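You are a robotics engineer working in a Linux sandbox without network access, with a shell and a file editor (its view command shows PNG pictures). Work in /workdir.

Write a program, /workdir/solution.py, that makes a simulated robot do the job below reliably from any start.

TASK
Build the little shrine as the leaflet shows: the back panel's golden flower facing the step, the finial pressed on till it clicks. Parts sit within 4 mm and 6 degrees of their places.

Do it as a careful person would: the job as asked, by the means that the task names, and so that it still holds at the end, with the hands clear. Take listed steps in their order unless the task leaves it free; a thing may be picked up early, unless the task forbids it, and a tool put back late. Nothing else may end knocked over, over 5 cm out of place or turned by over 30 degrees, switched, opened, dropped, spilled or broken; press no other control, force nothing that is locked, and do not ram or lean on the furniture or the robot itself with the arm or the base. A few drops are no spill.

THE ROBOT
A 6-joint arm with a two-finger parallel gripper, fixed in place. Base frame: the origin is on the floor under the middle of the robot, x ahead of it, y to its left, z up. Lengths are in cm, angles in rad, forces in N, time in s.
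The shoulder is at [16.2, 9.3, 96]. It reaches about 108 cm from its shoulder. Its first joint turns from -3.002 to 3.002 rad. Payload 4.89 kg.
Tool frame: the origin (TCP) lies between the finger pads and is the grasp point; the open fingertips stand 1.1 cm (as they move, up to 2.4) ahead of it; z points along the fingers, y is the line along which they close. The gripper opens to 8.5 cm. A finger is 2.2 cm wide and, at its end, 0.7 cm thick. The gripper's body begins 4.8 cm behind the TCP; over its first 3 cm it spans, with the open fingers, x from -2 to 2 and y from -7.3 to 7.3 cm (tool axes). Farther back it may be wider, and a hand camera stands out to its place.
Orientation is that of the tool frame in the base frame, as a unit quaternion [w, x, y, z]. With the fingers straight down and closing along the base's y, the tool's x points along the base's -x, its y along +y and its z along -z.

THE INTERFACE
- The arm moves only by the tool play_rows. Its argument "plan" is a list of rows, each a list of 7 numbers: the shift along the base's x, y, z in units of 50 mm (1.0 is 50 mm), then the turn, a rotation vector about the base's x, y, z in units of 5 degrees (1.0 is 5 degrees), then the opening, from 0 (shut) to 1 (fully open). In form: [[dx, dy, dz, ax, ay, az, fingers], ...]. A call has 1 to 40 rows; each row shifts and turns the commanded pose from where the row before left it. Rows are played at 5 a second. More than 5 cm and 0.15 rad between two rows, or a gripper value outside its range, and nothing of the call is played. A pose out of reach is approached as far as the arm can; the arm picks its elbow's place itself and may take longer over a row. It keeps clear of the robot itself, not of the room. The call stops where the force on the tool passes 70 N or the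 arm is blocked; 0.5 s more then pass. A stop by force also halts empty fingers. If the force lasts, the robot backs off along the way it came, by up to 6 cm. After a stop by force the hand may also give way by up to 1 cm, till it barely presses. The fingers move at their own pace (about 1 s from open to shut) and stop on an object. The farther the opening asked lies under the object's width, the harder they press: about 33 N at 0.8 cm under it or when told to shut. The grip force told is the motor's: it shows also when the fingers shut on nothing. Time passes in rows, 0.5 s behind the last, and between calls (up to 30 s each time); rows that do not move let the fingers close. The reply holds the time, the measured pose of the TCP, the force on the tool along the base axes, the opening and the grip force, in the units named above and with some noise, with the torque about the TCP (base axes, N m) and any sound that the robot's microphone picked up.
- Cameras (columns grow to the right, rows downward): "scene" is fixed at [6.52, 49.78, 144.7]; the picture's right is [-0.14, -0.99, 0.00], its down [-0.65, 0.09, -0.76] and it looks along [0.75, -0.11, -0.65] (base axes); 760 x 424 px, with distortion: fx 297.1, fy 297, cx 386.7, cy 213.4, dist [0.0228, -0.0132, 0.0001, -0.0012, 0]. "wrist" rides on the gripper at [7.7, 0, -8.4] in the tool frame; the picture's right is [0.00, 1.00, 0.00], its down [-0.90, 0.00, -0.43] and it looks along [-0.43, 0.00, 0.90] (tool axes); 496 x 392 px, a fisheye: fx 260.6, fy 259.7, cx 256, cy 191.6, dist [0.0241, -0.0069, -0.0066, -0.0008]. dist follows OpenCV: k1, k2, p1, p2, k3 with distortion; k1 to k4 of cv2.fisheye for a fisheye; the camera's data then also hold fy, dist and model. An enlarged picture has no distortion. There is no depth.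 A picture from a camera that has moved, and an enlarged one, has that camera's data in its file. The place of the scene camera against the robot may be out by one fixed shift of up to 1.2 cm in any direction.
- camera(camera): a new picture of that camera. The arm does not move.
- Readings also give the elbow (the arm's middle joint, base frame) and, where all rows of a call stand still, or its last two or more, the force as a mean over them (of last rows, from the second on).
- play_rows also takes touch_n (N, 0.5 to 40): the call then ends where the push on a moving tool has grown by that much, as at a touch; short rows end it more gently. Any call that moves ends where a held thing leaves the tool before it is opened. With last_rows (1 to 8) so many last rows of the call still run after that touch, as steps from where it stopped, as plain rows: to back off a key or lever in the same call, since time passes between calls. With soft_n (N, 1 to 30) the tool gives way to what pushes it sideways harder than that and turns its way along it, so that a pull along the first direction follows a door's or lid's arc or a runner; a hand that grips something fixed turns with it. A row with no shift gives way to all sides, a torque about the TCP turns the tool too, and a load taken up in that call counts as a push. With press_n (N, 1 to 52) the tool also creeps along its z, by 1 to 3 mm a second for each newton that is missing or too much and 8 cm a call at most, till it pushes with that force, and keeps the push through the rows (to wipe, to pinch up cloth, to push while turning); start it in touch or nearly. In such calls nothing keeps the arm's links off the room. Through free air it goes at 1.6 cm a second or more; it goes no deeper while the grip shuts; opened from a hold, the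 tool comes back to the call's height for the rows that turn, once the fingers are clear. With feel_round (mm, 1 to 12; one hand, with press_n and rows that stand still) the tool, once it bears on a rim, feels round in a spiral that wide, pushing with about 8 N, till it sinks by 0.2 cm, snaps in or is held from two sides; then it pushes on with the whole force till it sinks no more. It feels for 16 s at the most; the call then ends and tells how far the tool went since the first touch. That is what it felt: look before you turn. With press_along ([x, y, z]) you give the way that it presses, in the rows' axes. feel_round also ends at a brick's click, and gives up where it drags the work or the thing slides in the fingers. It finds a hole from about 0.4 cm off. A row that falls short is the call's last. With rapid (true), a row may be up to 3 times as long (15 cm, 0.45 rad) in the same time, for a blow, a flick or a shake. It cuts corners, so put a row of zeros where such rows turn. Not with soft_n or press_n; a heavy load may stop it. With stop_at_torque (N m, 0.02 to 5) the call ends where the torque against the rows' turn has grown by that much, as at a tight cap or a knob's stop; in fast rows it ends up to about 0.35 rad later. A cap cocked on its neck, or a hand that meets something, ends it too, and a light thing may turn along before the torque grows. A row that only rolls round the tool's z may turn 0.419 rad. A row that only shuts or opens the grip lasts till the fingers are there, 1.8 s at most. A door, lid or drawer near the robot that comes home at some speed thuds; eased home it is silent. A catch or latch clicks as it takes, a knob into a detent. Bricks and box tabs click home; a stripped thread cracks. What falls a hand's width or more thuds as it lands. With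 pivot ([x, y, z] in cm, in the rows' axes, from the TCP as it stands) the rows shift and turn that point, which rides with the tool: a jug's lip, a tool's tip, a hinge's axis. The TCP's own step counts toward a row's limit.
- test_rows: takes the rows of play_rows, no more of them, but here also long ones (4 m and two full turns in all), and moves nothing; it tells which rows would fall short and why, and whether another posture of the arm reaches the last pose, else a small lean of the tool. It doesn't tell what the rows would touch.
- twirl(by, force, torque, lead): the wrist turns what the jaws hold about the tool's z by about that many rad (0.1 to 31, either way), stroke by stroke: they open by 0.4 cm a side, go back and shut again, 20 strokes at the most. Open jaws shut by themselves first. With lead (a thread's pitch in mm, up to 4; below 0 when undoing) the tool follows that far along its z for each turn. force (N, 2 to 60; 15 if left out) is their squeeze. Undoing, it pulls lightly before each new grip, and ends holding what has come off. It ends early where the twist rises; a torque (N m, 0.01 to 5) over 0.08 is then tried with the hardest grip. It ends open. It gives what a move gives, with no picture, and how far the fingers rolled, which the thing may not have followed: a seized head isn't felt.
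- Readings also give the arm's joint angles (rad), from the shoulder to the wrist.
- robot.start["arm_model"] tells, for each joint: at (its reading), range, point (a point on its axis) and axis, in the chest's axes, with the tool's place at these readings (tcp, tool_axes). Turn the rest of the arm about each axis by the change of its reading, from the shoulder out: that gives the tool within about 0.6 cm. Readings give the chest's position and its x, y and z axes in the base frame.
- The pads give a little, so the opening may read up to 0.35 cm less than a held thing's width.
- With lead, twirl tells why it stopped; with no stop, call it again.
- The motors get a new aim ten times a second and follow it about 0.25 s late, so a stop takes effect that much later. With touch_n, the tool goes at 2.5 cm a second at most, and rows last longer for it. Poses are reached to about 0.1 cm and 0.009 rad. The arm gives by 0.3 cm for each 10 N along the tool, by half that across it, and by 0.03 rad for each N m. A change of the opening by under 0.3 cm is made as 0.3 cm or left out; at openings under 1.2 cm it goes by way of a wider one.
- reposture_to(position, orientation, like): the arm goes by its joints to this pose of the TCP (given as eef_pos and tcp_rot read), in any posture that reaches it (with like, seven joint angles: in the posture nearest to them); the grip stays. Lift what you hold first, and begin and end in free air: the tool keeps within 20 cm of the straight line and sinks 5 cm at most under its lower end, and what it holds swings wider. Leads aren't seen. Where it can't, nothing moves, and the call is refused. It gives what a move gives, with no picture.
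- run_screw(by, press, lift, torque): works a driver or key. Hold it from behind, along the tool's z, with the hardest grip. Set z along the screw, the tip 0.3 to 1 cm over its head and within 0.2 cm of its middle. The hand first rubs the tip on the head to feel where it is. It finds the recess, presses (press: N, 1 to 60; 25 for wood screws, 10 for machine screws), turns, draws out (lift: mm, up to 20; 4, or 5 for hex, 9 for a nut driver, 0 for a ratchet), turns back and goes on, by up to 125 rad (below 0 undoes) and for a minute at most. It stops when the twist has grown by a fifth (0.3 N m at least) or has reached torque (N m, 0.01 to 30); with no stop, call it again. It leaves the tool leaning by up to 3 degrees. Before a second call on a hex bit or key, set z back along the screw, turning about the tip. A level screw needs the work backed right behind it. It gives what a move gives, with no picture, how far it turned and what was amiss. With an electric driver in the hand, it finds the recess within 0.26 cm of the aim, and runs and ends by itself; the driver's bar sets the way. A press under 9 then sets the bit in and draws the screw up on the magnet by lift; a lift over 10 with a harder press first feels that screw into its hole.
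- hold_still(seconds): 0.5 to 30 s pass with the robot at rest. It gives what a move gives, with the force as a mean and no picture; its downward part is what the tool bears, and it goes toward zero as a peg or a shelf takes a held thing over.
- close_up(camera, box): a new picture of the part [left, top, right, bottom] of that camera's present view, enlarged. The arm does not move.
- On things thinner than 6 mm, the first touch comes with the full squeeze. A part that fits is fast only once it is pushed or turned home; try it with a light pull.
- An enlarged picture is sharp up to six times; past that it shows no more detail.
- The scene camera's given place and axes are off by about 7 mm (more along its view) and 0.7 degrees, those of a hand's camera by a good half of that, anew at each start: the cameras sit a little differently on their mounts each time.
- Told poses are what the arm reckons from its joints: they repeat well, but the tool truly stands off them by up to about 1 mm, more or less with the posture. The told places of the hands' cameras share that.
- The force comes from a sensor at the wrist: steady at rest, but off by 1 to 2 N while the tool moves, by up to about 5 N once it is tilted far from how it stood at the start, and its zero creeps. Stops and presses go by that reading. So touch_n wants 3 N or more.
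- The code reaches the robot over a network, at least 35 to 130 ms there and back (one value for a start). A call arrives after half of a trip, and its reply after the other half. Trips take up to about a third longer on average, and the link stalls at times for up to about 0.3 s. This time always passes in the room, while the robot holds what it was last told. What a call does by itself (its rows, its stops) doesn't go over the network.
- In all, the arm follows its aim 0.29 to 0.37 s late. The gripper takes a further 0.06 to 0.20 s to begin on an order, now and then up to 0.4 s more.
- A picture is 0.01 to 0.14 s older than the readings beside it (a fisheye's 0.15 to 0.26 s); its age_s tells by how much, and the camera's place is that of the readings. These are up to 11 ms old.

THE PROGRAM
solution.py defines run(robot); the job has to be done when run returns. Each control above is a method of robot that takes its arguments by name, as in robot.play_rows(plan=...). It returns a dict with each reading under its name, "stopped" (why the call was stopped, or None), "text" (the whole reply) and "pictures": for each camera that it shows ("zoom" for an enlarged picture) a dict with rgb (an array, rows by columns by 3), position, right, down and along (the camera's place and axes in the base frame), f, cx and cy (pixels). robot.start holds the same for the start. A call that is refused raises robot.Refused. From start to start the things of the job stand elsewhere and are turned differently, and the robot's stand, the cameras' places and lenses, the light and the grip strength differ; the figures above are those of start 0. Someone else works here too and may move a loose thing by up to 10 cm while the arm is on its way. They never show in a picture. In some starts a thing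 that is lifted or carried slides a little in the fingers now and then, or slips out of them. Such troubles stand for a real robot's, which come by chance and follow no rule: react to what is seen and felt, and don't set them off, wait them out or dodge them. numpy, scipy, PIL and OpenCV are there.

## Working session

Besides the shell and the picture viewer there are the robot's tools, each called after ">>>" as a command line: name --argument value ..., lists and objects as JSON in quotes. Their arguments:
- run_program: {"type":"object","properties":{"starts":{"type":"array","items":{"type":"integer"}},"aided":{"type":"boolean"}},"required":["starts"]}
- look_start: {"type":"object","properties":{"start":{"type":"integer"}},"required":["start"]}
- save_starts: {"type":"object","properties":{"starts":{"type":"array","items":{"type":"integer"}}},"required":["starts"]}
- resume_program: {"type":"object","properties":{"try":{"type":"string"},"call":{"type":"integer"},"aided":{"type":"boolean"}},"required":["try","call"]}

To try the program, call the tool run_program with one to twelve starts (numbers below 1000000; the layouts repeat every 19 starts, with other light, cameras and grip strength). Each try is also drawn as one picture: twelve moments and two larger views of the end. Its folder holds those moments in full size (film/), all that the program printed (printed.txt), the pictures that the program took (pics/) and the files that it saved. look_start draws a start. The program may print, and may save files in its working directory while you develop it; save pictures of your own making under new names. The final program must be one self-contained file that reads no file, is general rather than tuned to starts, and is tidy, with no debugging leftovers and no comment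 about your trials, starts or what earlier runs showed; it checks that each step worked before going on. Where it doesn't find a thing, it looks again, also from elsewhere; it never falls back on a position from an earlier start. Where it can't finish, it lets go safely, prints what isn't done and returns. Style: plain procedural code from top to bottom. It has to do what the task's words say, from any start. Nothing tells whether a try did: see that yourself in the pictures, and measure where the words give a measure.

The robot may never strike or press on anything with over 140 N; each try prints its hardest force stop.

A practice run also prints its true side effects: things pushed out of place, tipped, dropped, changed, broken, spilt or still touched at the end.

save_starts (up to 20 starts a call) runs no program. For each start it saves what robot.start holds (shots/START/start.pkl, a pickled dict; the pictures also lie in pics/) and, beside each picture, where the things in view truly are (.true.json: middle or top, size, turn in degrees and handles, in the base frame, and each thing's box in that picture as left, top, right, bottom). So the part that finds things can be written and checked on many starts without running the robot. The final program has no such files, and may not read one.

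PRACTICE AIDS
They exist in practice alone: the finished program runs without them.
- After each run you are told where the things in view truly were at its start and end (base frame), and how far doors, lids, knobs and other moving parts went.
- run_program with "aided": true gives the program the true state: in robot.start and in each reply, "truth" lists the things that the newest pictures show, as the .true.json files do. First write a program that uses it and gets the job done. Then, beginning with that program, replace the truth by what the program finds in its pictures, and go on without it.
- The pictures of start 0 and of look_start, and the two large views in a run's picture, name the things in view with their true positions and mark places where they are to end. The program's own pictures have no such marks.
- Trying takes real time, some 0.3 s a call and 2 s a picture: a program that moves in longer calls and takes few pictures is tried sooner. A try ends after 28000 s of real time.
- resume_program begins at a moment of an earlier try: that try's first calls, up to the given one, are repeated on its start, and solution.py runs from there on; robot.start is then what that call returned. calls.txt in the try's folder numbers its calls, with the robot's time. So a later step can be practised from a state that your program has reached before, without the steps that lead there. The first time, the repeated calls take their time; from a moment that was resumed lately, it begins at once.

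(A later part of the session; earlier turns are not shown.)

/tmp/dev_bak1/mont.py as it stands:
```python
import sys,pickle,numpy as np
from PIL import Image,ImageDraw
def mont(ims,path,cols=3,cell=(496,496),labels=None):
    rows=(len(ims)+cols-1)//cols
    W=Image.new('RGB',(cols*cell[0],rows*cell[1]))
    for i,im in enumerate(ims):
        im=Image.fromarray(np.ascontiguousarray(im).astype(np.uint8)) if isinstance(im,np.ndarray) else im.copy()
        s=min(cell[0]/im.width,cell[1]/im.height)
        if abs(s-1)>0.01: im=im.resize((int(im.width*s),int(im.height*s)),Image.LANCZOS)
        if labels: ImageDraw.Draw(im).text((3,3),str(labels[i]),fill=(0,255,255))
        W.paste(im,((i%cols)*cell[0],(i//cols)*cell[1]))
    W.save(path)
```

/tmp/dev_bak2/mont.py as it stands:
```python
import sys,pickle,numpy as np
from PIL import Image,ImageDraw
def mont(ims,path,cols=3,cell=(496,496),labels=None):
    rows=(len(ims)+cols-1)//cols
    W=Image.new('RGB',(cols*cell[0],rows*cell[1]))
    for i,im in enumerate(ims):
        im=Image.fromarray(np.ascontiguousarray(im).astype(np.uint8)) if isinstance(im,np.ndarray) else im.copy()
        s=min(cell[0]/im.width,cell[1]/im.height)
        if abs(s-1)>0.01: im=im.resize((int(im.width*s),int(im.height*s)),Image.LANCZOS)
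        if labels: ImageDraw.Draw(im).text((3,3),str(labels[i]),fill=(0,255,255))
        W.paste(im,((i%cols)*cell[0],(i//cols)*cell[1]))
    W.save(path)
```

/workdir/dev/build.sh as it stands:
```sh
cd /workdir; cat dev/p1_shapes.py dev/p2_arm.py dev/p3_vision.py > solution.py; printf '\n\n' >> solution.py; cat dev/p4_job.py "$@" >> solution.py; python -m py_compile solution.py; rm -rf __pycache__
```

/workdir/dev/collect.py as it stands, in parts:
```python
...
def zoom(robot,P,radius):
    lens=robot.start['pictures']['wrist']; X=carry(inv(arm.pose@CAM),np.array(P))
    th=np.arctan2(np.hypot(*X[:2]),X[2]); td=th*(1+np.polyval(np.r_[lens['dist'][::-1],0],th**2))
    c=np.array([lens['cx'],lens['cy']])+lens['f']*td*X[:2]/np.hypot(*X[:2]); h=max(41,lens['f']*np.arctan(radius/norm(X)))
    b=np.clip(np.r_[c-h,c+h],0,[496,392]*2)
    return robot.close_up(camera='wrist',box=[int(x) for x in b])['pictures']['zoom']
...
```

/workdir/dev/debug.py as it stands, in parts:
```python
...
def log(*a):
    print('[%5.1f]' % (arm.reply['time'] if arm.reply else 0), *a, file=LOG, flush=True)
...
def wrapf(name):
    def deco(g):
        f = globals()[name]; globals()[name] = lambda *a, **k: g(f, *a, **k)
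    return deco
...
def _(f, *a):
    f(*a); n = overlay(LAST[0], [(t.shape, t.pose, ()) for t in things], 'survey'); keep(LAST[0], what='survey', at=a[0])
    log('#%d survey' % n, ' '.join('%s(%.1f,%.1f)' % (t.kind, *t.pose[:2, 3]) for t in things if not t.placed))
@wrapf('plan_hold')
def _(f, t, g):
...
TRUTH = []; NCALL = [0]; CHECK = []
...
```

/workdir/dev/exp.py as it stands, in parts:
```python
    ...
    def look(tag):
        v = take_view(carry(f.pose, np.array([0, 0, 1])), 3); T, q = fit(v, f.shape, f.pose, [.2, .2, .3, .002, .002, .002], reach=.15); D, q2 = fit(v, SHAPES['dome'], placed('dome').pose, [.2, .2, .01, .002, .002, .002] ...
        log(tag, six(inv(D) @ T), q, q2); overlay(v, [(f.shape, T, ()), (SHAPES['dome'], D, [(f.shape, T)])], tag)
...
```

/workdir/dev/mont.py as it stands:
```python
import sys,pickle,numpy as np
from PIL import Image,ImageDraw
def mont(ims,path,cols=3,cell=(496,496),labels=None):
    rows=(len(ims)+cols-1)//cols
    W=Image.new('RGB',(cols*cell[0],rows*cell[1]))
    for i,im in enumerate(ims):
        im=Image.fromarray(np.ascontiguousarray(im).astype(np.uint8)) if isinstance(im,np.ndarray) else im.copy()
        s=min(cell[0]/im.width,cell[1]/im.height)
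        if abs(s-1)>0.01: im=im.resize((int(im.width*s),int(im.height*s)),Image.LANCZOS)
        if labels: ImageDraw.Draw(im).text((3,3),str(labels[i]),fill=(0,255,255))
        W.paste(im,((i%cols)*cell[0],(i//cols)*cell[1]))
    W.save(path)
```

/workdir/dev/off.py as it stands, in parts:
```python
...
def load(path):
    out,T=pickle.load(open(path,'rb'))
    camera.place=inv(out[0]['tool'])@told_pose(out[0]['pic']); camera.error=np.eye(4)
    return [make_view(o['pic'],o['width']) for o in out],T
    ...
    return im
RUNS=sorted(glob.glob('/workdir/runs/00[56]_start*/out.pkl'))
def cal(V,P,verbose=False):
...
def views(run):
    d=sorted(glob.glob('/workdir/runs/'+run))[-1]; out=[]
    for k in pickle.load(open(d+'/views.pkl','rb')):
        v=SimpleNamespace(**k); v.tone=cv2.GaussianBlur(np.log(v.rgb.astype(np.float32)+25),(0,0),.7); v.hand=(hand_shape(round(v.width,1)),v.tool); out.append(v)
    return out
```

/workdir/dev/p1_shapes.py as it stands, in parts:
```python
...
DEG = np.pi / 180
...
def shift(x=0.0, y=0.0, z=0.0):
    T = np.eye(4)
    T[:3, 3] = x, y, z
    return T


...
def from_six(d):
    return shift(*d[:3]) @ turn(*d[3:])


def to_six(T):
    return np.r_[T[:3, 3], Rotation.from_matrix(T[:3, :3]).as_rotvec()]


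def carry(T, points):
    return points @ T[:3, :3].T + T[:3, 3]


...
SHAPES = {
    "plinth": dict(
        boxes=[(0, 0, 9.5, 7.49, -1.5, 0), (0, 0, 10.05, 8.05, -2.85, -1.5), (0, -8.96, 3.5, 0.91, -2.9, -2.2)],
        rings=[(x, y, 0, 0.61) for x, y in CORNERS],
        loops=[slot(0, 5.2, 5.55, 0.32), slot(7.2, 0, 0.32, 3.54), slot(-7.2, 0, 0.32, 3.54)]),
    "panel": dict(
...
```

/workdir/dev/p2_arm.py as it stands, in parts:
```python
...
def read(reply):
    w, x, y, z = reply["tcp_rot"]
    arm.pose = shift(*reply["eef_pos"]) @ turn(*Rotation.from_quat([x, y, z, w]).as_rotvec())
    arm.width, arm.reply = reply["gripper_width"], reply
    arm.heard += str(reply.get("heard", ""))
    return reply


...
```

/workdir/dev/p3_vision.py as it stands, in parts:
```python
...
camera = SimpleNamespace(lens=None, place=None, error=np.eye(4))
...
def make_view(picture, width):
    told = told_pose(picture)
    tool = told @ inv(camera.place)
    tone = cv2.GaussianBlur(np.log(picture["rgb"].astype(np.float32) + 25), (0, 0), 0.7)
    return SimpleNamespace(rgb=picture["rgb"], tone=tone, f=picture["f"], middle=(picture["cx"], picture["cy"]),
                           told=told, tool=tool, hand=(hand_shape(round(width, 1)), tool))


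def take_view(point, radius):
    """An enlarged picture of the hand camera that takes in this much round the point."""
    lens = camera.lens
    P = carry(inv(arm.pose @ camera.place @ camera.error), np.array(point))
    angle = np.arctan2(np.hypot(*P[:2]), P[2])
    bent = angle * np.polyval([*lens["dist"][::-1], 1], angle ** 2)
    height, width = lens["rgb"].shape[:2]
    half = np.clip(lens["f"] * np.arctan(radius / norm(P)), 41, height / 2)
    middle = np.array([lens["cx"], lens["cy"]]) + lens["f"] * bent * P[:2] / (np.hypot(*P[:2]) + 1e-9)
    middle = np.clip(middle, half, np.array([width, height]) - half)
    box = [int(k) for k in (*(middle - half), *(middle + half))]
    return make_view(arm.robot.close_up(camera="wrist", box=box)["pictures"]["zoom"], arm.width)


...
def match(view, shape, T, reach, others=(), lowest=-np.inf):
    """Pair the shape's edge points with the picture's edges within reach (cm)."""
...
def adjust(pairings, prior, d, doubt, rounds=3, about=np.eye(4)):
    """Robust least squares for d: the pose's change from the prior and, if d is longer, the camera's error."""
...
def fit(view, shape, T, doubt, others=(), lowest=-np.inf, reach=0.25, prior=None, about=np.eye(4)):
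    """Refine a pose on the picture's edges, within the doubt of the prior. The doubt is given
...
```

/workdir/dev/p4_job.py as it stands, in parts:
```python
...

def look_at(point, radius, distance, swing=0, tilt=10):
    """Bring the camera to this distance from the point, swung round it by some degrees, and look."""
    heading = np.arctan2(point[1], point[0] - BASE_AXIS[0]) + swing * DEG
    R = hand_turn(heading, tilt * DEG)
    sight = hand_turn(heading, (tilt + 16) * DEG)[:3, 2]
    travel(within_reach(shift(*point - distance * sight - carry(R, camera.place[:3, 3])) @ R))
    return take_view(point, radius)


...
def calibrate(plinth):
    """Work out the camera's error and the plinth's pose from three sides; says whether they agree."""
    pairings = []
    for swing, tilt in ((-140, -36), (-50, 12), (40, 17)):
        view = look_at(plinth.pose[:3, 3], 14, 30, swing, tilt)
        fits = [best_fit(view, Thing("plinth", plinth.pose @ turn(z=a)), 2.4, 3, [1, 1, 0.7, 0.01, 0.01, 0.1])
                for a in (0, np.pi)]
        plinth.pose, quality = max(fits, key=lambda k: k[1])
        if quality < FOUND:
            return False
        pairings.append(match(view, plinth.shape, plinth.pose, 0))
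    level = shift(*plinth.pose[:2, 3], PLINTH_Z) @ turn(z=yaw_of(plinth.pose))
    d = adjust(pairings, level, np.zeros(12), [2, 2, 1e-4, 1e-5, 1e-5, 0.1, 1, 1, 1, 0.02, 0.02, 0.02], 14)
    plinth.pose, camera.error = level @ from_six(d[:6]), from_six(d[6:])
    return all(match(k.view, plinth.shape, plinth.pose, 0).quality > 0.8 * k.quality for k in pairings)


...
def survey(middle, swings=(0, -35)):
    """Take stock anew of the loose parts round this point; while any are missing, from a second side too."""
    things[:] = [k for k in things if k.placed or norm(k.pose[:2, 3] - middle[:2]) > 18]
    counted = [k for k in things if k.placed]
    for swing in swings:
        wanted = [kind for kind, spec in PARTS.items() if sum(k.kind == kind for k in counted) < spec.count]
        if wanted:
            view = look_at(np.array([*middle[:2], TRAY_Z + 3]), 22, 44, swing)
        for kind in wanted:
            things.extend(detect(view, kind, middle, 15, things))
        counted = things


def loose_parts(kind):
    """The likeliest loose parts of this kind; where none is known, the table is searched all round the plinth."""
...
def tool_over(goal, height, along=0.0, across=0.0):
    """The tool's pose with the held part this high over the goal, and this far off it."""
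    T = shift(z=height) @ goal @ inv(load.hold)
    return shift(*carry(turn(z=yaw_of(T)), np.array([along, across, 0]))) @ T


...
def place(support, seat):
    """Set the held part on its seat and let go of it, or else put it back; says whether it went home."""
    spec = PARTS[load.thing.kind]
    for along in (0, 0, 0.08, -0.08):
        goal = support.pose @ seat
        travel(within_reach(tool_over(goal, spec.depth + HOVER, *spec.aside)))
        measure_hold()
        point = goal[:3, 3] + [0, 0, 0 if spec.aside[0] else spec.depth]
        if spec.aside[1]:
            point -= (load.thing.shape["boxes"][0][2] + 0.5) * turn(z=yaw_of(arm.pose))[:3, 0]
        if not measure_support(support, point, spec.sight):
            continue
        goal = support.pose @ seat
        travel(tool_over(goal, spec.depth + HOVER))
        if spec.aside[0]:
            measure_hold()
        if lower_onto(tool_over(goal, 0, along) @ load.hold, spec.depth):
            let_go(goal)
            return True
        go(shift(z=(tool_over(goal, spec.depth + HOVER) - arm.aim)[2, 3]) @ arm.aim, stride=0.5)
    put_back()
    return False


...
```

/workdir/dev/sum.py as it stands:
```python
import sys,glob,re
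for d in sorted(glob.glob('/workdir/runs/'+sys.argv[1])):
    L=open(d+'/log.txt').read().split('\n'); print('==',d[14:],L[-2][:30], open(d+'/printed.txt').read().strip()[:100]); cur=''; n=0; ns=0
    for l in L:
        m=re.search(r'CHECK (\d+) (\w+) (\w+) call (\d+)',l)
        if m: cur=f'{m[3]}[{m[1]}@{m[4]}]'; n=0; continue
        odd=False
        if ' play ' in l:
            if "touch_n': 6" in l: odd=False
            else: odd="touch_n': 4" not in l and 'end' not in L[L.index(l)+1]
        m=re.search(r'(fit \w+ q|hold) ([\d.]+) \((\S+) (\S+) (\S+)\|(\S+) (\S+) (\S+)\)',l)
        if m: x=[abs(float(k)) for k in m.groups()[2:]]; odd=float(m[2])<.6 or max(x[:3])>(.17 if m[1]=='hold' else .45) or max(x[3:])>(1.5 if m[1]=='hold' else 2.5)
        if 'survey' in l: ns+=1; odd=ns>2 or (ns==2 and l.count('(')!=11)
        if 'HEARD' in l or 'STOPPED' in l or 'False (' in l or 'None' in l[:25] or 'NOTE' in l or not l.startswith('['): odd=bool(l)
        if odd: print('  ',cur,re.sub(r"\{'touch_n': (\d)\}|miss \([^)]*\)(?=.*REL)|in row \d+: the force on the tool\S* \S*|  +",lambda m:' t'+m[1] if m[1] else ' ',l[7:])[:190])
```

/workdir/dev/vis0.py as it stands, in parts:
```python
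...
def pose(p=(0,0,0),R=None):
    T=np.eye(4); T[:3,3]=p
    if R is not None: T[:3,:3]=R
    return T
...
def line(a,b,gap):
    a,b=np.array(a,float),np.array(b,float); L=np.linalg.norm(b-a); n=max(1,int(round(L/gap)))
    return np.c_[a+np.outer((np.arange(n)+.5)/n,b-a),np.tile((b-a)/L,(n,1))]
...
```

View /tmp/a.png

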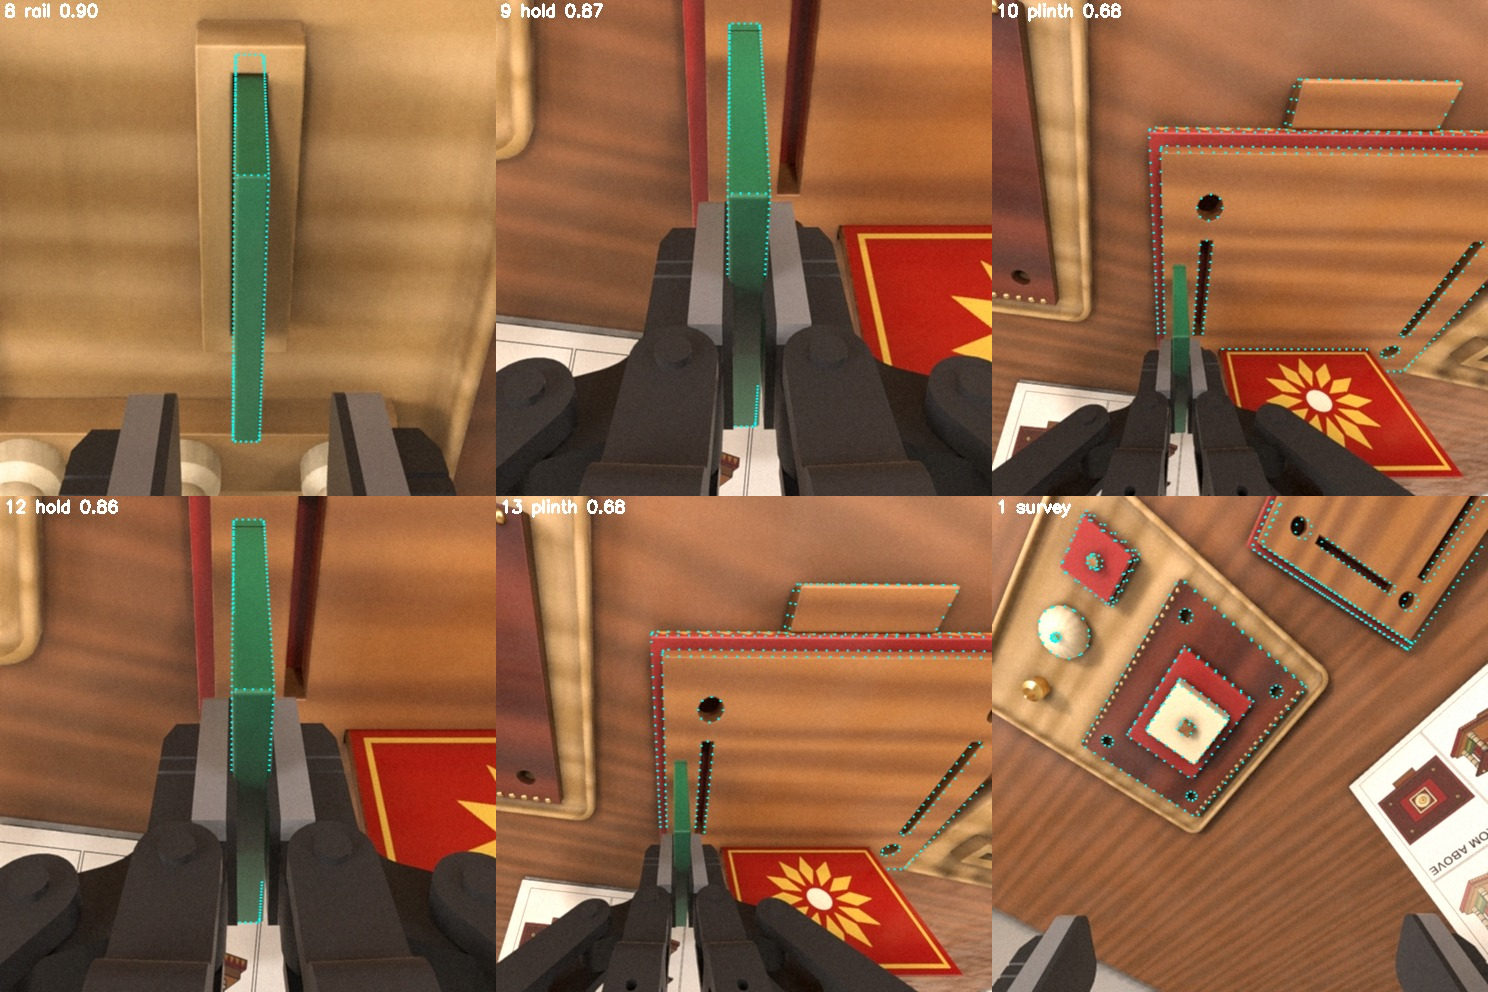

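```bash
cd /workdir && ls runs/016_start9/pics | head -12; head -c 600 runs/016_start9/pics/$(ls runs/016_start9/pics | grep json | sed -n 4p); echo; head -16 runs/016_start9/calls.txt | cut -c1-150; grep -h "fit plinth" runs/016_start9/log.txt | cut -c9-70 | awk 'NR%2==1' | tail -12
```

```text
000_scene.json
000_scene.png
000_wrist.json
000_wrist.png
002_zoom.json
002_zoom.png
005_zoom.json
005_zoom.png
008_zoom.json
008_zoom.png
010_zoom.json
010_zoom.png
{"position": [60.88, 1.93, 105.14], "right": [0.7559, -0.6547, -0.0047], "down": [-0.6443, -0.7427, -0.182], "along": [0.1157, 0.1406, -0.9833], "f": 467.1, "cx": 244.0, "cy": 350.7, "age_s": 0.206}
1 2.3 s play_rows
2 2.4 s close_up
3 12.9 s play_rows
4 13.0 s close_up
5 18.4 s play_rows
6 18.5 s close_up
7 22.7 s play_rows
8 22.8 s close_up
9 26.5 s play_rows
10 26.6 s close_up
11 33.7 s play_rows
12 33.8 s close_up
13 40.2 s play_rows
14 40.3 s close_up
15 49.3 s play_rows
16 49.4 s close_up
  #48 fit plinth q 0.68 (0.03 0.03 -0.00|-0.0 -0.0 0.0)
  #53 fit plinth q 0.68 (0.05 -0.04 -0.00|-0.0 -0.0 -0.0)
  #56 fit plinth q 0.67 (-0.01 -0.02 -0.00|-0.0 -0.0 0.0)
  #59 fit plinth q 0.68 (0.03 -0.02 -0.00|-0.0 -0.0 0.0)
  #62 fit plinth q 0.67 (0.03 -0.01 -0.00|-0.0 -0.0 -0.0)
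  #67 fit plinth q 0.68 (0.02 -0.02 -0.00|-0.0 -0.0 -0.0)
  #72 fit plinth q 0.79 (0.02 0.22 0.00|-0.0 -0.0 -0.1)
  #77 fit plinth q 0.69 (0.17 -0.14 0.00|-0.0 -0.0 -0.4)
  #82 fit plinth q 0.73 (0.00 0.10 0.00|-0.0 -0.0 0.5)
  #87 fit plinth q 0.76 (-0.11 -0.30 -0.00|-0.0 0.0 -0.2)
  #92 fit plinth q 0.80 (-0.02 0.18 0.00|-0.0 -0.0 0.1)
  #97 fit plinth q 0.80 (0.06 -0.17 -0.00|-0.0 -0.0 0.2)
```

```bash
cd /workdir && cat > dev/ba.py <<'E'
exec(open('/workdir/dev/off.py').read())
import json,re
from PIL import Image
def calviews(run):
    d=sorted(glob.glob('/workdir/runs/'+run))[-1]; out=[]
    for f in sorted(glob.glob(d+'/pics/*zoom.json'))[1:4]:
        p=json.load(open(f)); p['rgb']=np.array(Image.open(f[:-4]+'png').convert('RGB')); out.append(make_view(p,8.5))
    return out
def setup(run):
    d=sorted(glob.glob('/workdir/runs/'+run))[-1]; c=pickle.load(open(d+'/check0.pkl','rb')); vars(camera).update(c['cam'])
    return calviews(run),c['things'][0][1],views(run)
def oth(v):
    o=[(SHAPES[k],T) for k,T,p in v.things if k!='plinth' and norm((T-v.T)[:2,3])<20]
    return o+([(SHAPES[v.load[0]],v.tool@v.load[1])] if v.load else [])
S=SHAPES['plinth']; LV=[2,2,1e-4,1e-5,1e-5,.1]
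if __name__=='__main__':
  for run in sys.argv[1:]:
    C,P,V=setup(run); e0=camera.error.copy(); print('==',run,to_six(P)[:2],np.r_[to_six(e0)[:3],to_six(e0)[3:]/DEG])
    for v in C: print('   cal eye',carry(inv(P),v.told[:3,3]).round(0),'along',(v.told[:3,2]@P[:3,:3]).round(2),'q %.2f'%match(v,S,P,0).quality)
    W=[v for v in V if v.what=='fit' and v.kind=='plinth' and v.f<900 and v.load[0]!='roof']
    W=[v for i,v in enumerate(W) if not any(norm((v.told-u.told)[:3,3])<2 for u in W[:i])]
    prs=[]
    for v in C+W:
        o=oth(v) if hasattr(v,'things') else ()
        T,q=fit(v,S,getattr(v,'T',P),[1,1,.7,.01,.01,.1],o); prs.append(match(v,S,T,0,o))
    def rep(d):
        camera.error=from_six(d[6:]); Q=P@from_six(d[:6]); r=[]
        for k in prs:
            dd=adjust([k],Q,np.zeros(6),[1,1,1e-4,1e-5,1e-5,.05],6); r.append(dd[:2])
        print('  ',Q[:2,3],d[6:9],d[9:]/DEG,'\n     ',' '.join('%.2f,%.2f'%tuple(x) for x in r))
    rep(np.r_[np.zeros(6),to_six(e0)])
    rep(adjust(prs,P,np.zeros(12),LV+[1,1,1,.02,.02,.02],14))
E
python dev/ba.py 016_start9 016_start0 015_start12
```

```text
== 016_start9 [68.263  9.441] [-0.323  0.092  0.11  -0.348  0.163 -0.439]
   cal eye [ -3. -10.  28.] along [ 0.03  0.18 -0.98] q 0.81
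   cal eye [-14.   3.  27.] along [ 0.6  -0.12 -0.79] q 0.76
   cal eye [ -3. -16.  25.] along [ 0.13  0.66 -0.74] q 0.87
   [68.263  9.441] [-0.323  0.092  0.11 ] [-0.348  0.163 -0.439] 
      -0.01,-0.01 0.01,0.04 0.00,-0.01 0.03,0.01 0.03,-0.16 -0.00,0.05 0.14,-0.07 0.05,0.06 -0.07,-0.17 -0.12,0.06
   [68.264  9.45 ] [-0.266  0.157  0.125] [-0.225 -0.123  0.433] 
      -0.04,-0.03 0.02,0.03 -0.00,-0.02 0.00,0.04 0.03,0.01 0.01,-0.02 0.05,0.08 -0.01,0.03 0.04,-0.01 -0.01,0.00
== 016_start0 [85.753 13.266] [-0.187  0.251 -0.425 -0.446  0.201 -0.148]
   cal eye [  2. -10.  28.] along [-0.03  0.18 -0.98] q 0.81
   cal eye [-14.  -2.  26.] along [ 0.6  0.1 -0.8] q 0.82
   cal eye [  3. -16.  25.] along [-0.12  0.66 -0.74] q 0.85
   [85.753 13.266] [-0.187  0.251 -0.425] [-0.446  0.201 -0.148] 
      0.02,-0.00 -0.01,-0.02 0.00,0.02 -0.06,0.05 -0.01,0.05 -0.00,-0.04 -0.07,0.09 -0.06,0.00 -0.01,0.04 0.00,0.07
   [85.765 13.282] [-0.207  0.287 -0.401] [-0.382  0.301 -0.47 ] 
      0.03,-0.02 0.00,-0.04 0.01,0.01 -0.02,0.02 0.00,0.01 0.00,0.00 -0.00,0.01 -0.00,0.00 -0.02,-0.05 -0.00,0.07
== 015_start12 [84.64 15.13] [-0.39   0.009  0.734 -0.149  0.436 -0.586]
   cal eye [  1. -10.  29.] along [-0.03  0.18 -0.98] q 0.83
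   cal eye [-14.  -2.  27.] along [ 0.6   0.1  -0.79] q 0.85
   cal eye [  2. -16.  26.] along [-0.12  0.67 -0.73] q 0.86
   [84.64 15.13] [-0.39   0.009  0.734] [-0.149  0.436 -0.586] 
      -0.01,0.00 0.01,0.01 -0.00,-0.01 0.02,-0.02 0.00,-0.13 0.01,0.02 0.01,-0.08 0.02,0.02 0.01,-0.09 -0.06,0.03
   [84.636 15.124] [-0.349  0.081  0.752] [-0.01   0.262 -0.159] 
      -0.03,0.00 0.02,0.01 -0.00,-0.01 0.00,0.01 -0.00,-0.02 0.00,0.01 -0.01,0.01 0.00,0.01 0.08,0.00 0.01,0.00
```

```bash
cd /workdir && cat > dev/ed.py <<'E'
def sub(path, a, b):
    path='/workdir/dev/'+path; s=open(path).read(); assert s.count(a)==1,(path,a,s.count(a)); open(path,'w').write(s.replace(a,b))
E
python - <<'E'
import sys; sys.path.insert(0,'dev')
from ed import sub
P='p4_job.py'
sub(P,'''def look_at(point, radius, distance, swing=0, tilt=10):
    """Bring the camera to this distance from the point, swung round it by some degrees, and look."""''','''def look_at(point, radius, distance, swing=0, tilt=10, aside=0.0):
    """Bring the camera to this distance from the point, swung round it by some degrees, and look."""''')
sub(P,"carry(R, camera.place[:3, 3])) @ R))","carry(R, camera.place[:3, 3])) @ R @ shift(y=aside)))")
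sub(P,'''from three sides; says''','''from several sides; says''')
sub(P,'''    for swing, tilt in ((-140, -36), (-50, 12), (40, 17)):
        view = look_at(plinth.pose[:3, 3], 14, 30, swing, tilt)''','''    for swing, tilt, aside in ((-140, -36, 0), (-50, 12, -9), (-50, 12, 9), (40, 17, -9), (40, 17, 9)):
        view = look_at(plinth.pose[:3, 3], 14, 27, swing, tilt, aside)''')
sub(P,'''        counted = things
''','''        counted = things
        near = [k.pose[:2, 3] for k in things if not k.placed and norm(k.pose[:2, 3] - middle[:2]) < 18]
        middle = np.mean([middle[:2], *near], axis=0)
''')
sub(P,'''    for along in (0, 0, 0.08, -0.08):
''','''    for along, across in ((0, 0), (0, 0), (0.09, 0), (-0.09, 0), (0, 0.08), (0, -0.08)):
''')
sub(P,"tool_over(goal, 0, along) @ load.hold","tool_over(goal, 0, along, across) @ load.hold")
sub('debug.py',"'%s(%.1f,%.1f)' % (t.kind, *t.pose[:2, 3])","'%s%.0f(%.0f,%.0f)' % (t.kind[:3], 100 * t.quality, *t.pose[:2, 3])")
sub('debug.py',"@wrapf('plan_hold')","""@wrapf('detect')
def _(f, v, kind, middle, half, known):
    r = f(v, kind, middle, half, known)
    for t in r:
        if TRUTH and not any(kind in k['name'] and 'tray' not in k['name'] and norm(t.pose[:2, 3] - k['centre'][:2]) < 1.5 for k in TRUTH): log('NOTE false', kind, '%.2f' % t.quality, t.pose[:2, 3])
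    return r
@wrapf('plan_hold')""")
sub('ba.py',"[1:4]","[1:6]")
sub('sum.py',"""else: odd="touch_n': 4" not in l and 'end' not in L[L.index(l)+1]""","""else: odd="touch_n': 4" not in l and not any('snap' in k for k in L[L.index(l)-1:L.index(l)])""")
sub('sum.py',"(ns==2 and l.count('(')!=11)","(ns==2 and l.count('(')!=11)")
E
sh dev/build.sh dev/debug.py
```

```text
(no output)
```

>>> run_program --starts '[9,1,3,4]' --aided true

```text
start 9: the program ran to its end; ended at 473 s after 238 calls; force stops 0; side effects: none; picture: runs/017_start9/film.png
truly, at the start (base frame, cm): shrine plinth middle [67.8, 8.8, 75.5], turned -31.0 degrees; shrine pillar middle [43.1, 28.4, 80.9], turned -47.0 degrees; shrine pillar middle [46.2, 25.1, 80.9], turned -47.0 degrees; shrine pillar middle [49.3, 21.8, 80.9], turned -47.0 degrees; shrine pillar middle [52.3, 18.5, 80.9], turned -47.0 degrees; green side rail middle [38.8, 20.6, 76.9], turned 43.0 degrees; green side rail middle [44.3, 14.7, 76.9], turned 43.0 degrees; painted back panel middle [53.6, 28.9, 79.4], turned -47.0 degrees; shrine roof middle [86.4, -8.8, 76.6], turned -41.0 degrees; square tower tier middle [73.2, -14.5, 75.9], turned -41.0 degrees; ribbed tower dome middle [78.2, -18.9, 76.2], turned -41.0 degrees; small tower finial middle [82.7, -22.9, 76.3], turned -41.0 degrees; shrine pillar tray middle [46.6, 22.4, 74.9], turned -47.0 degrees; little shrine leaflet middle [86.9, 29.4, 87.3], turned -44.0 degrees
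truly, at the end (base frame, cm): shrine plinth middle [67.8, 8.8, 75.5], turned -31.0 degrees; shrine pillar middle [77.1, 10.3, 82.0], turned -47.0 degrees; shrine pillar middle [64.8, 17.7, 82.0], turned -47.0 degrees; shrine pillar middle [71.8, 1.4, 82.1], turned -47.0 degrees; shrine pillar middle [59.4, 8.8, 82.1], turned -47.0 degrees; painted back panel middle [71.0, 14.0, 80.5], turned -31.0 degrees; shrine roof middle [68.3, 9.5, 88.6], turned -31.0 degrees; square tower tier middle [68.3, 9.5, 91.2], turned -31.0 degrees; ribbed tower dome middle [68.2, 9.5, 93.4], turned -41.0 degrees; small tower finial middle [68.2, 9.5, 96.1], turned -41.0 degrees; shrine roof tray middle [83.2, -12.4, 74.6], turned -41.0 degrees; little shrine leaflet middle [86.9, 29.4, 87.3], turned -44.0 degrees; shrine pillar tray middle [46.6, 22.4, 74.9], turned -47.0 degrees
The shrine is built.

start 1: the program ran to its end; ended at 443 s after 226 calls; force stops 0; side effects: none; picture: runs/017_start1/film.png
truly, at the start (base frame, cm): shrine plinth middle [72.7, 12.4, 75.5], turned -41.0 degrees; shrine pillar middle [48.3, 33.8, 80.9], turned -45.0 degrees; shrine pillar middle [51.4, 30.6, 80.9], turned -45.0 degrees; shrine pillar middle [54.6, 27.4, 80.9], turned -45.0 degrees; shrine pillar middle [57.8, 24.2, 80.9], turned -45.0 degrees; green side rail middle [44.2, 25.8, 76.9], turned 45.0 degrees; green side rail middle [49.9, 20.2, 76.9], turned 45.0 degrees; painted back panel middle [58.7, 34.6, 79.4], turned -45.0 degrees; shrine roof middle [93.9, -5.4, 76.6], turned -56.0 degrees; square tower tier middle [79.7, -7.5, 75.9], turned -56.0 degrees; ribbed tower dome middle [83.4, -13.1, 76.2], turned -56.0 degrees; small tower finial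 middle [86.8, -18.1, 76.3], turned -56.0 degrees; shrine pillar tray middle [52.0, 27.9, 74.9], turned -45.0 degrees
truly, at the end (base frame, cm): shrine plinth middle [72.7, 12.4, 75.5], turned -41.0 degrees; shrine pillar middle [82.0, 12.3, 82.0], turned -45.0 degrees; shrine pillar middle [71.2, 21.7, 82.0], turned -45.0 degrees; shrine pillar middle [75.2, 4.4, 82.0], turned -45.0 degrees; shrine pillar middle [64.4, 13.9, 82.1], turned -45.0 degrees; green side rail middle [78.7, 8.3, 78.0], turned 49.0 degrees; green side rail middle [67.8, 17.8, 78.0], turned 49.0 degrees; painted back panel middle [76.6, 17.0, 80.5], turned -41.0 degrees; shrine roof middle [73.2, 13.0, 88.6], turned -41.0 degrees; square tower tier middle [73.2, 13.0, 91.2], turned -131.0 degrees; ribbed tower dome middle [73.2, 13.0, 93.4], turned -41.0 degrees; small tower finial middle [73.2, 13.0, 96.1], turned -56.0 degrees; shrine roof tray middle [90.0, -8.1, 74.6], turned -56.0 degrees; little shrine leaflet middle [92.2, 31.7, 87.3], turned -42.0 degrees
The shrine is built.

start 3: the program ran to its end; ended at 277 s after 121 calls; force stops 0; side effects: none; picture: runs/017_start3/film.png
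truly, at the start (base frame, cm): shrine plinth middle [85.4, 3.9, 75.5], turned -41.0 degrees; shrine pillar middle [59.6, 24.8, 80.9], turned -41.0 degrees; shrine pillar middle [63.0, 21.9, 80.9], turned -41.0 degrees; shrine pillar middle [66.3, 18.9, 80.9], turned -41.0 degrees; shrine pillar middle [69.7, 15.9, 80.9], turned -41.0 degrees; green side rail middle [56.0, 16.7, 76.9], turned 49.0 degrees; green side rail middle [62.0, 11.4, 76.9], turned 49.0 degrees; painted back panel middle [69.9, 26.4, 79.4], turned -41.0 degrees; shrine roof middle [107.5, -10.4, 76.6], turned -43.0 degrees; square tower tier middle [94.1, -15.7, 75.9], turned -43.0 degrees; ribbed tower dome middle [99.0, -20.2, 76.2], turned -43.0 degrees; small tower finial middle [103.4, -24.3, 76.3], turned -43.0 degrees; shrine pillar tray middle [63.6, 19.2, 74.9], turned -41.0 degrees
truly, at the end (base frame, cm): shrine plinth middle [85.4, 3.9, 75.5], turned -41.0 degrees; shrine pillar middle [59.6, 24.8, 80.9], turned -41.0 degrees; shrine pillar middle [63.0, 21.9, 80.9], turned -41.0 degrees; shrine pillar middle [66.3, 18.9, 80.9], turned -41.0 degrees; shrine pillar middle [69.7, 15.9, 80.9], turned -41.0 degrees; green side rail middle [91.4, -0.2, 78.0], turned 49.0 degrees; green side rail middle [80.7, 11.3, 77.3], turned 45.0 degrees; painted back panel middle [89.5, 8.6, 80.5], turned -41.0 degrees; shrine roof middle [107.5, -10.4, 76.6], turned -43.0 degrees; square tower tier middle [94.1, -15.7, 75.9], turned -43.0 degrees; ribbed tower dome middle [99.0, -20.2, 76.2], turned -43.0 degrees; small tower finial middle [103.4, -24.3, 76.3], turned -43.0 degrees; shrine roof tray middle [104.3, -13.9, 74.6], turned -43.0 degrees
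Not done: no rail is to be found

start 4: the program ran to its end; ended at 461 s after 240 calls; force stops 0; side effects: none; picture: runs/017_start4/film.png
truly, at the start (base frame, cm): shrine plinth middle [70.0, 10.2, 75.5], turned -50.0 degrees; shrine pillar middle [48.4, 33.0, 80.9], turned -54.0 degrees; shrine pillar middle [51.0, 29.3, 80.9], turned -54.0 degrees; shrine pillar middle [53.6, 25.7, 80.9], turned -54.0 degrees; shrine pillar middle [56.2, 22.0, 80.9], turned -54.0 degrees; green side rail middle [43.1, 25.8, 76.9], turned 36.0 degrees; green side rail middle [47.7, 19.3, 76.9], turned 36.0 degrees; painted back panel middle [58.8, 32.2, 79.4], turned -54.0 degrees; shrine roof middle [93.8, -5.7, 76.6], turned -58.0 degrees; square tower tier middle [79.5, -7.2, 75.9], turned -58.0 degrees; ribbed tower dome middle [83.0, -12.9, 76.2], turned -58.0 degrees; small tower finial middle [86.2, -18.0, 76.3], turned -58.0 degrees
truly, at the end (base frame, cm): shrine plinth middle [70.0, 10.2, 75.5], turned -50.0 degrees; shrine pillar middle [79.3, 8.7, 82.1], turned -55.0 degrees; shrine pillar middle [70.1, 19.6, 82.0], turned -54.0 degrees; shrine pillar middle [71.4, 2.0, 82.1], turned -54.0 degrees; shrine pillar middle [62.1, 12.9, 82.1], turned -55.0 degrees; green side rail middle [66.1, 16.3, 78.0], turned 40.0 degrees; painted back panel middle [74.7, 14.2, 80.5], turned -50.0 degrees; shrine roof middle [70.7, 10.8, 88.6], turned -50.0 degrees; square tower tier middle [70.7, 10.8, 91.2], turned -140.0 degrees; ribbed tower dome middle [70.7, 10.8, 93.4], turned -61.0 degrees; small tower finial middle [70.7, 10.8, 96.1], turned -58.0 degrees; shrine roof tray middle [89.8, -8.2, 74.6], turned -58.0 degrees; little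 shrine leaflet middle [90.4, 32.4, 87.3], turned -45.0 degrees
The shrine is built.
```

```bash
cd /workdir && python dev/sum.py '017*' | cut -c1-200 | head -70; grep -h calibrate runs/017*/log.txt; sed -n '/CHECK 4/,$p' runs/017_start3/log.txt | cut -c1-170 | head -20
```

```text
== 017_start1 [442.3] end 35.691007027 The shrine is built.
   finial[21@205]  HEARD snap 17 call 219
   finial[21@205]  #59 seated tier True 0.80 0.75 (0.00 -0.03 0.01|-0.0 0.0 -0.3) NOTE
== 017_start3 [277.2] end 82.56542292 Not done: no rail is to be found
   rail[3@44]  lowered False (-0.00 0.04 1.43|-0.0 0.4 0.1) NOTE
   rail[5@74]  STOPPED stopped in row 35: the held thing left the tool; the commanded pose is now the measured one [81.49, 8.17, 83.46] call 75
   rail[5@74]  #16 survey pil75(60,25) pil74(66,19) pil74(63,22) roo80(107,-10) tie70(94,-16) dom70(99,-20) fin78(103,-24) pil73(70,16)
   rail[5@74]  #17 survey roo80(107,-10) tie70(94,-16) dom70(99,-20) fin78(103,-24) pil77(60,25) pil74(66,19) pil74(63,22) pil72(70,16)
   rail[5@74]  #18 survey pil77(60,25) pil74(66,19) pil74(63,22) pil72(70,16) roo79(107,-10) tie68(94,-16) dom67(99,-20) fin75(103,-24)
   rail[5@74]  #19 survey roo79(107,-10) tie68(94,-16) dom67(99,-20) fin75(103,-24) pil73(60,25) pil71(66,19) pil68(63,22) pil61(70,16)
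   rail[5@74]  #20 survey pil73(60,25) pil71(66,19) pil68(63,22) pil61(70,16) roo82(107,-10) tie73(94,-16) dom70(99,-20) fin70(103,-24)
   rail[5@74]  #21 survey pil73(60,25) pil71(66,19) pil68(63,22) pil61(70,16) roo82(107,-10) tie73(94,-16) dom70(99,-20) fin70(103,-24)
   rail[5@74]  #22 survey pil61(70,16) roo82(107,-10) tie73(94,-16) dom70(99,-20) fin70(103,-24) pil68(63,22) pil67(66,19) pil67(60,25)
   rail[5@74]  #23 survey pil61(70,16) tie73(94,-16) pil68(63,22) pil67(66,19) pil67(60,25) roo85(108,-10) dom70(99,-20) fin80(103,-24)
   rail[5@74]  #24 survey tie73(94,-16) roo85(108,-10) dom70(99,-20) fin80(103,-24) pil76(70,16) pil72(63,22) pil71(66,19) pil71(60,25)
   rail[5@74]  #25 survey pil76(70,16) pil72(63,22) pil71(66,19) pil71(60,25) roo84(108,-10) tie74(94,-16) dom71(99,-20) fin80(104,-24)
   rail[5@74]  NOTE false tier 0.60 [71.07 26.62]
   rail[5@74]  #26 survey roo84(108,-10) tie74(94,-16) dom71(99,-20) fin80(104,-24) pil69(63,22) pil69(70,16) pil67(60,25) tie60(71,27)
   rail[5@74]  #27 survey pil69(63,22) pil69(70,16) pil67(60,25) tie60(71,27) roo81(107,-10) tie76(94,-16) dom72(99,-20) fin71(103,-24)
   rail[5@74]  #28 survey pil69(63,22) pil69(70,16) pil67(60,25) tie60(71,27) roo81(107,-10) tie76(94,-16) dom72(99,-20) fin71(103,-24)
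   rail[5@74]  #29 survey pil69(70,16) tie60(71,27) roo81(107,-10) tie76(94,-16) dom72(99,-20) fin71(103,-24) pil75(60,25) pil71(63,22) pil69(66,19)
   rail[5@74]  #30 survey pil69(70,16) tie60(71,27) tie76(94,-16) pil75(60,25) pil71(63,22) pil69(66,19) roo87(107,-10) dom69(99,-20) fin71(103,-24)
== 017_start4 [460.3] end 36.607089491 The shrine is built.
     #1 survey pan75(59,32) pil65(51,29) pil63(54,26) pil60(48,33) pil60(56,22) rai74(43,26) rai63(48,19) roo73(94,-6) tie65(80,-7) dom70(83,-13)
   pillar[6@76]  #17 fit pillar q 0.56 (0.04 0.05 -0.00|-0.0 -0.0 0.0)
   pillar[7@82]  #21 seated pillar True 0.59 0.50 (-0.03 -0.01 0.01|-0.0 -0.1 -0.0) NOTE
   pillar[8@94]  #22 fit pillar q 0.59 (0.01 0.10 0.00|-0.0 0.0 0.0)
   pillar[9@100]  #23 hold 0.55 (-0.04 -0.01 -0.04|-0.2 0.1 0.0) 2.16 true-est [-0.02 0.03 -0.04] tilt 1/0
   pillar[9@100]  #26 seated pillar True 0.58 0.53 (-0.03 -0.03 0.00|0.0 0.0 -0.0) NOTE
   pillar[10@112]  #27 fit pillar q 0.56 (0.01 0.02 0.00|-0.0 0.0 -0.0)
   pillar[11@119]  #28 hold 0.58 (-0.03 0.04 -0.01|0.0 0.0 -0.0) 2.16 true-est [-0.06 0.09 0.01] tilt 0/0
   pillar[11@119]  #31 seated pillar True 0.58 0.55 (-0.02 -0.01 0.02|-0.0 -0.1 -0.0) NOTE
   pillar[12@130]  #32 fit pillar q 0.55 (-0.04 0.08 -0.00|-0.0 -0.0 -0.0)
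   pillar[13@137]  #33 hold 0.52 (-0.01 0.02 -0.04|-0.1 0.1 0.0) 2.16 true-est [-0.06 0.02 0. ] tilt 0/0
   pillar[13@137]  #36 seated pillar True 0.59 0.49 (-0.02 -0.04 -0.01|0.0 -0.0 0.0) NOTE
   roof[15@154]  #39 fit plinth q 0.58 (0.01 0.05 0.00|-0.0 0.0 0.1)
   finial[20@205]  #53 survey 
   finial[20@205]  #54 survey fin59(86,-18)
   finial[21@221]  HEARD snap call 228
   finial[21@221]  #61 seated tier True 0.79 0.77 (-0.04 -0.00 -0.09|0.2 -0.1 -0.1) NOTE
== 017_start9 [472.1] end 38.690626554 The shrine is built.
     NOTE false finial 0.61 [58.39 27.89]
   finial[20@191]  #53 fit finial q 0.14 (-1.84 -0.33 -0.00|0.0 0.0 0.0)
   finial[20@191]  #54 survey 
   finial[20@191]  #55 survey 
   finial[20@191]  #56 survey 
   finial[20@191]  #57 survey 
   finial[20@191]  #58 survey fin69(83,-23)
   finial[21@217]  HEARD snap 17 call 231
[ 28.0] calibrate True (73.28 13.08 77.00|0.0 0.0 -41.0) (-0.04 0.36 0.39|-0.3 0.1 -0.3)
[ 27.5] calibrate True (85.96 4.57 77.00|-0.0 0.0 -41.0) (0.22 -0.31 -0.60|-0.3 0.1 -0.0)
[ 27.8] calibrate True (70.72 10.73 77.00|0.0 0.0 -49.9) (0.07 -0.13 0.14|-0.4 0.4 -0.0)
[ 28.1] calibrate True (68.24 9.45 77.00|-0.0 0.0 -30.9) (-0.25 0.08 0.11|-0.4 -0.1 0.4)
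[133.8] CHECK 4 build rail call 67
[133.8] plan rail yaw 49 lean 15 off 0.0 end -0
[136.7]   #15 fit rail q 0.93 (0.02 -0.01 0.00|0.0 0.0 -0.2)
[143.9]    grip 0 0.6 21.6 F [-1.1  0.1 -0.3]
[146.3] CHECK 5 place rail call 74
[146.3]    STOPPED stopped in row 35: the held thing left the tool; the commanded pose is now the measured one [81.49, 8.17, 83.46] call 75
[162.4] #16 survey pil75(60,25) pil74(66,19) pil74(63,22) roo80(107,-10) tie70(94,-16) dom70(99,-20) fin78(103,-24) pil73(70,16)
[171.2] #17 survey roo80(107,-10) tie70(94,-16) dom70(99,-20) fin78(103,-24) pil77(60,25) pil74(66,19) pil74(63,22) pil72(70,16)
[181.3] #18 survey pil77(60,25) pil74(66,19) pil74(63,22) pil72(70,16) roo79(107,-10) tie68(94,-16) dom67(99,-20) fin75(103,-24)
[191.1] #19 survey roo79(107,-10) tie68(94,-16) dom67(99,-20) fin75(103,-24) pil73(60,25) pil71(66,19) pil68(63,22) pil61(70,16)
[201.4] #20 survey pil73(60,25) pil71(66,19) pil68(63,22) pil61(70,16) roo82(107,-10) tie73(94,-16) dom70(99,-20) fin70(103,-24)
[210.6] #21 survey pil73(60,25) pil71(66,19) pil68(63,22) pil61(70,16) roo82(107,-10) tie73(94,-16) dom70(99,-20) fin70(103,-24)
[220.4] #22 survey pil61(70,16) roo82(107,-10) tie73(94,-16) dom70(99,-20) fin70(103,-24) pil68(63,22) pil67(66,19) pil67(60,25)
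[231.2] #23 survey pil61(70,16) tie73(94,-16) pil68(63,22) pil67(66,19) pil67(60,25) roo85(108,-10) dom70(99,-20) fin80(103,-24)
[235.6] #24 survey tie73(94,-16) roo85(108,-10) dom70(99,-20) fin80(103,-24) pil76(70,16) pil72(63,22) pil71(66,19) pil71(60,25)
[242.6] #25 survey pil76(70,16) pil72(63,22) pil71(66,19) pil71(60,25) roo84(108,-10) tie74(94,-16) dom71(99,-20) fin80(104,-24)
[249.7] NOTE false tier 0.60 [71.07 26.62]
[249.7] #26 survey roo84(108,-10) tie74(94,-16) dom71(99,-20) fin80(104,-24) pil69(63,22) pil69(70,16) pil67(60,25) tie60(71,27)
[256.7] #27 survey pil69(63,22) pil69(70,16) pil67(60,25) tie60(71,27) roo81(107,-10) tie76(94,-16) dom72(99,-20) fin71(103,-24)
[262.8] #28 survey pil69(63,22) pil69(70,16) pil67(60,25) tie60(71,27) roo81(107,-10) tie76(94,-16) dom72(99,-20) fin71(103,-24)
```

View /workdir/runs/017_start3/film.png

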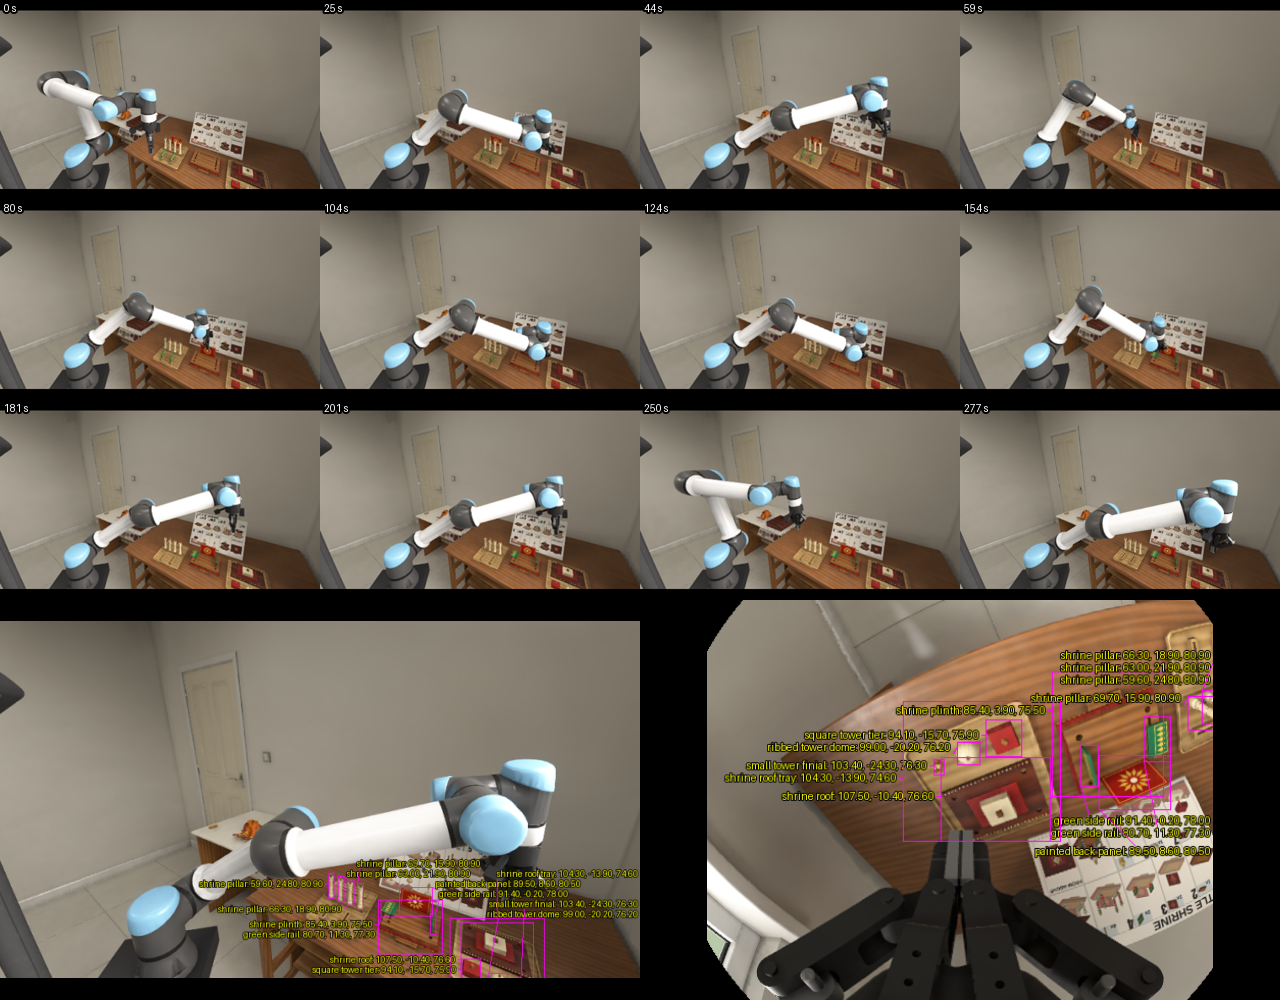

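```bash
cd /workdir
cat > /tmp/top.py <<'E'
import sys,json,pickle,numpy as np,cv2; sys.path.insert(0,'/workdir/dev')
from mont import *
tiles=[]
for s in range(19):
    p=pickle.load(open(f'/workdir/shots/{s}/start.pkl','rb'))['pictures']['scene']
    import glob; T=json.load(open(glob.glob(f'/workdir/shots/{s}/pics/*scene.true.json')[0])); T=T if isinstance(T,list) else T['things']
    t=[t for t in T if 'plinth' in t['name']][0]; a=np.radians(-45); u=np.array([np.cos(a),np.sin(a)]); v=np.array([-u[1],u[0]])
    U,V=np.meshgrid(np.arange(-50,50,1/3),np.arange(25,-45,-1/3)); X=np.array(t['centre'][:2])+U[...,None]*u+V[...,None]*v
    P=np.dstack([X,74+0*U])-p['position']; Q=P@np.c_[p['right'],p['down'],p['along']]
    m=(Q[...,:2]/Q[...,2:]*p['f']+[p['cx'],p['cy']]).astype(np.float32); im=cv2.remap(p['rgb'],m,None,cv2.INTER_CUBIC)
    for k in (-10,-20,-30): cv2.line(im,(140,(25-k)*3),(160,(25-k)*3),(0,255,255),1)
    cv2.putText(im,str(s),(4,14),0,.5,(255,255,255),1); tiles.append(im)
tiles.append(tiles[0]*0); cv2.imwrite('/tmp/a.png',np.vstack([np.hstack(tiles[i:i+5]) for i in range(0,20,5)])[...,::-1])
E
python /tmp/top.py
```

```text
(no output)
```

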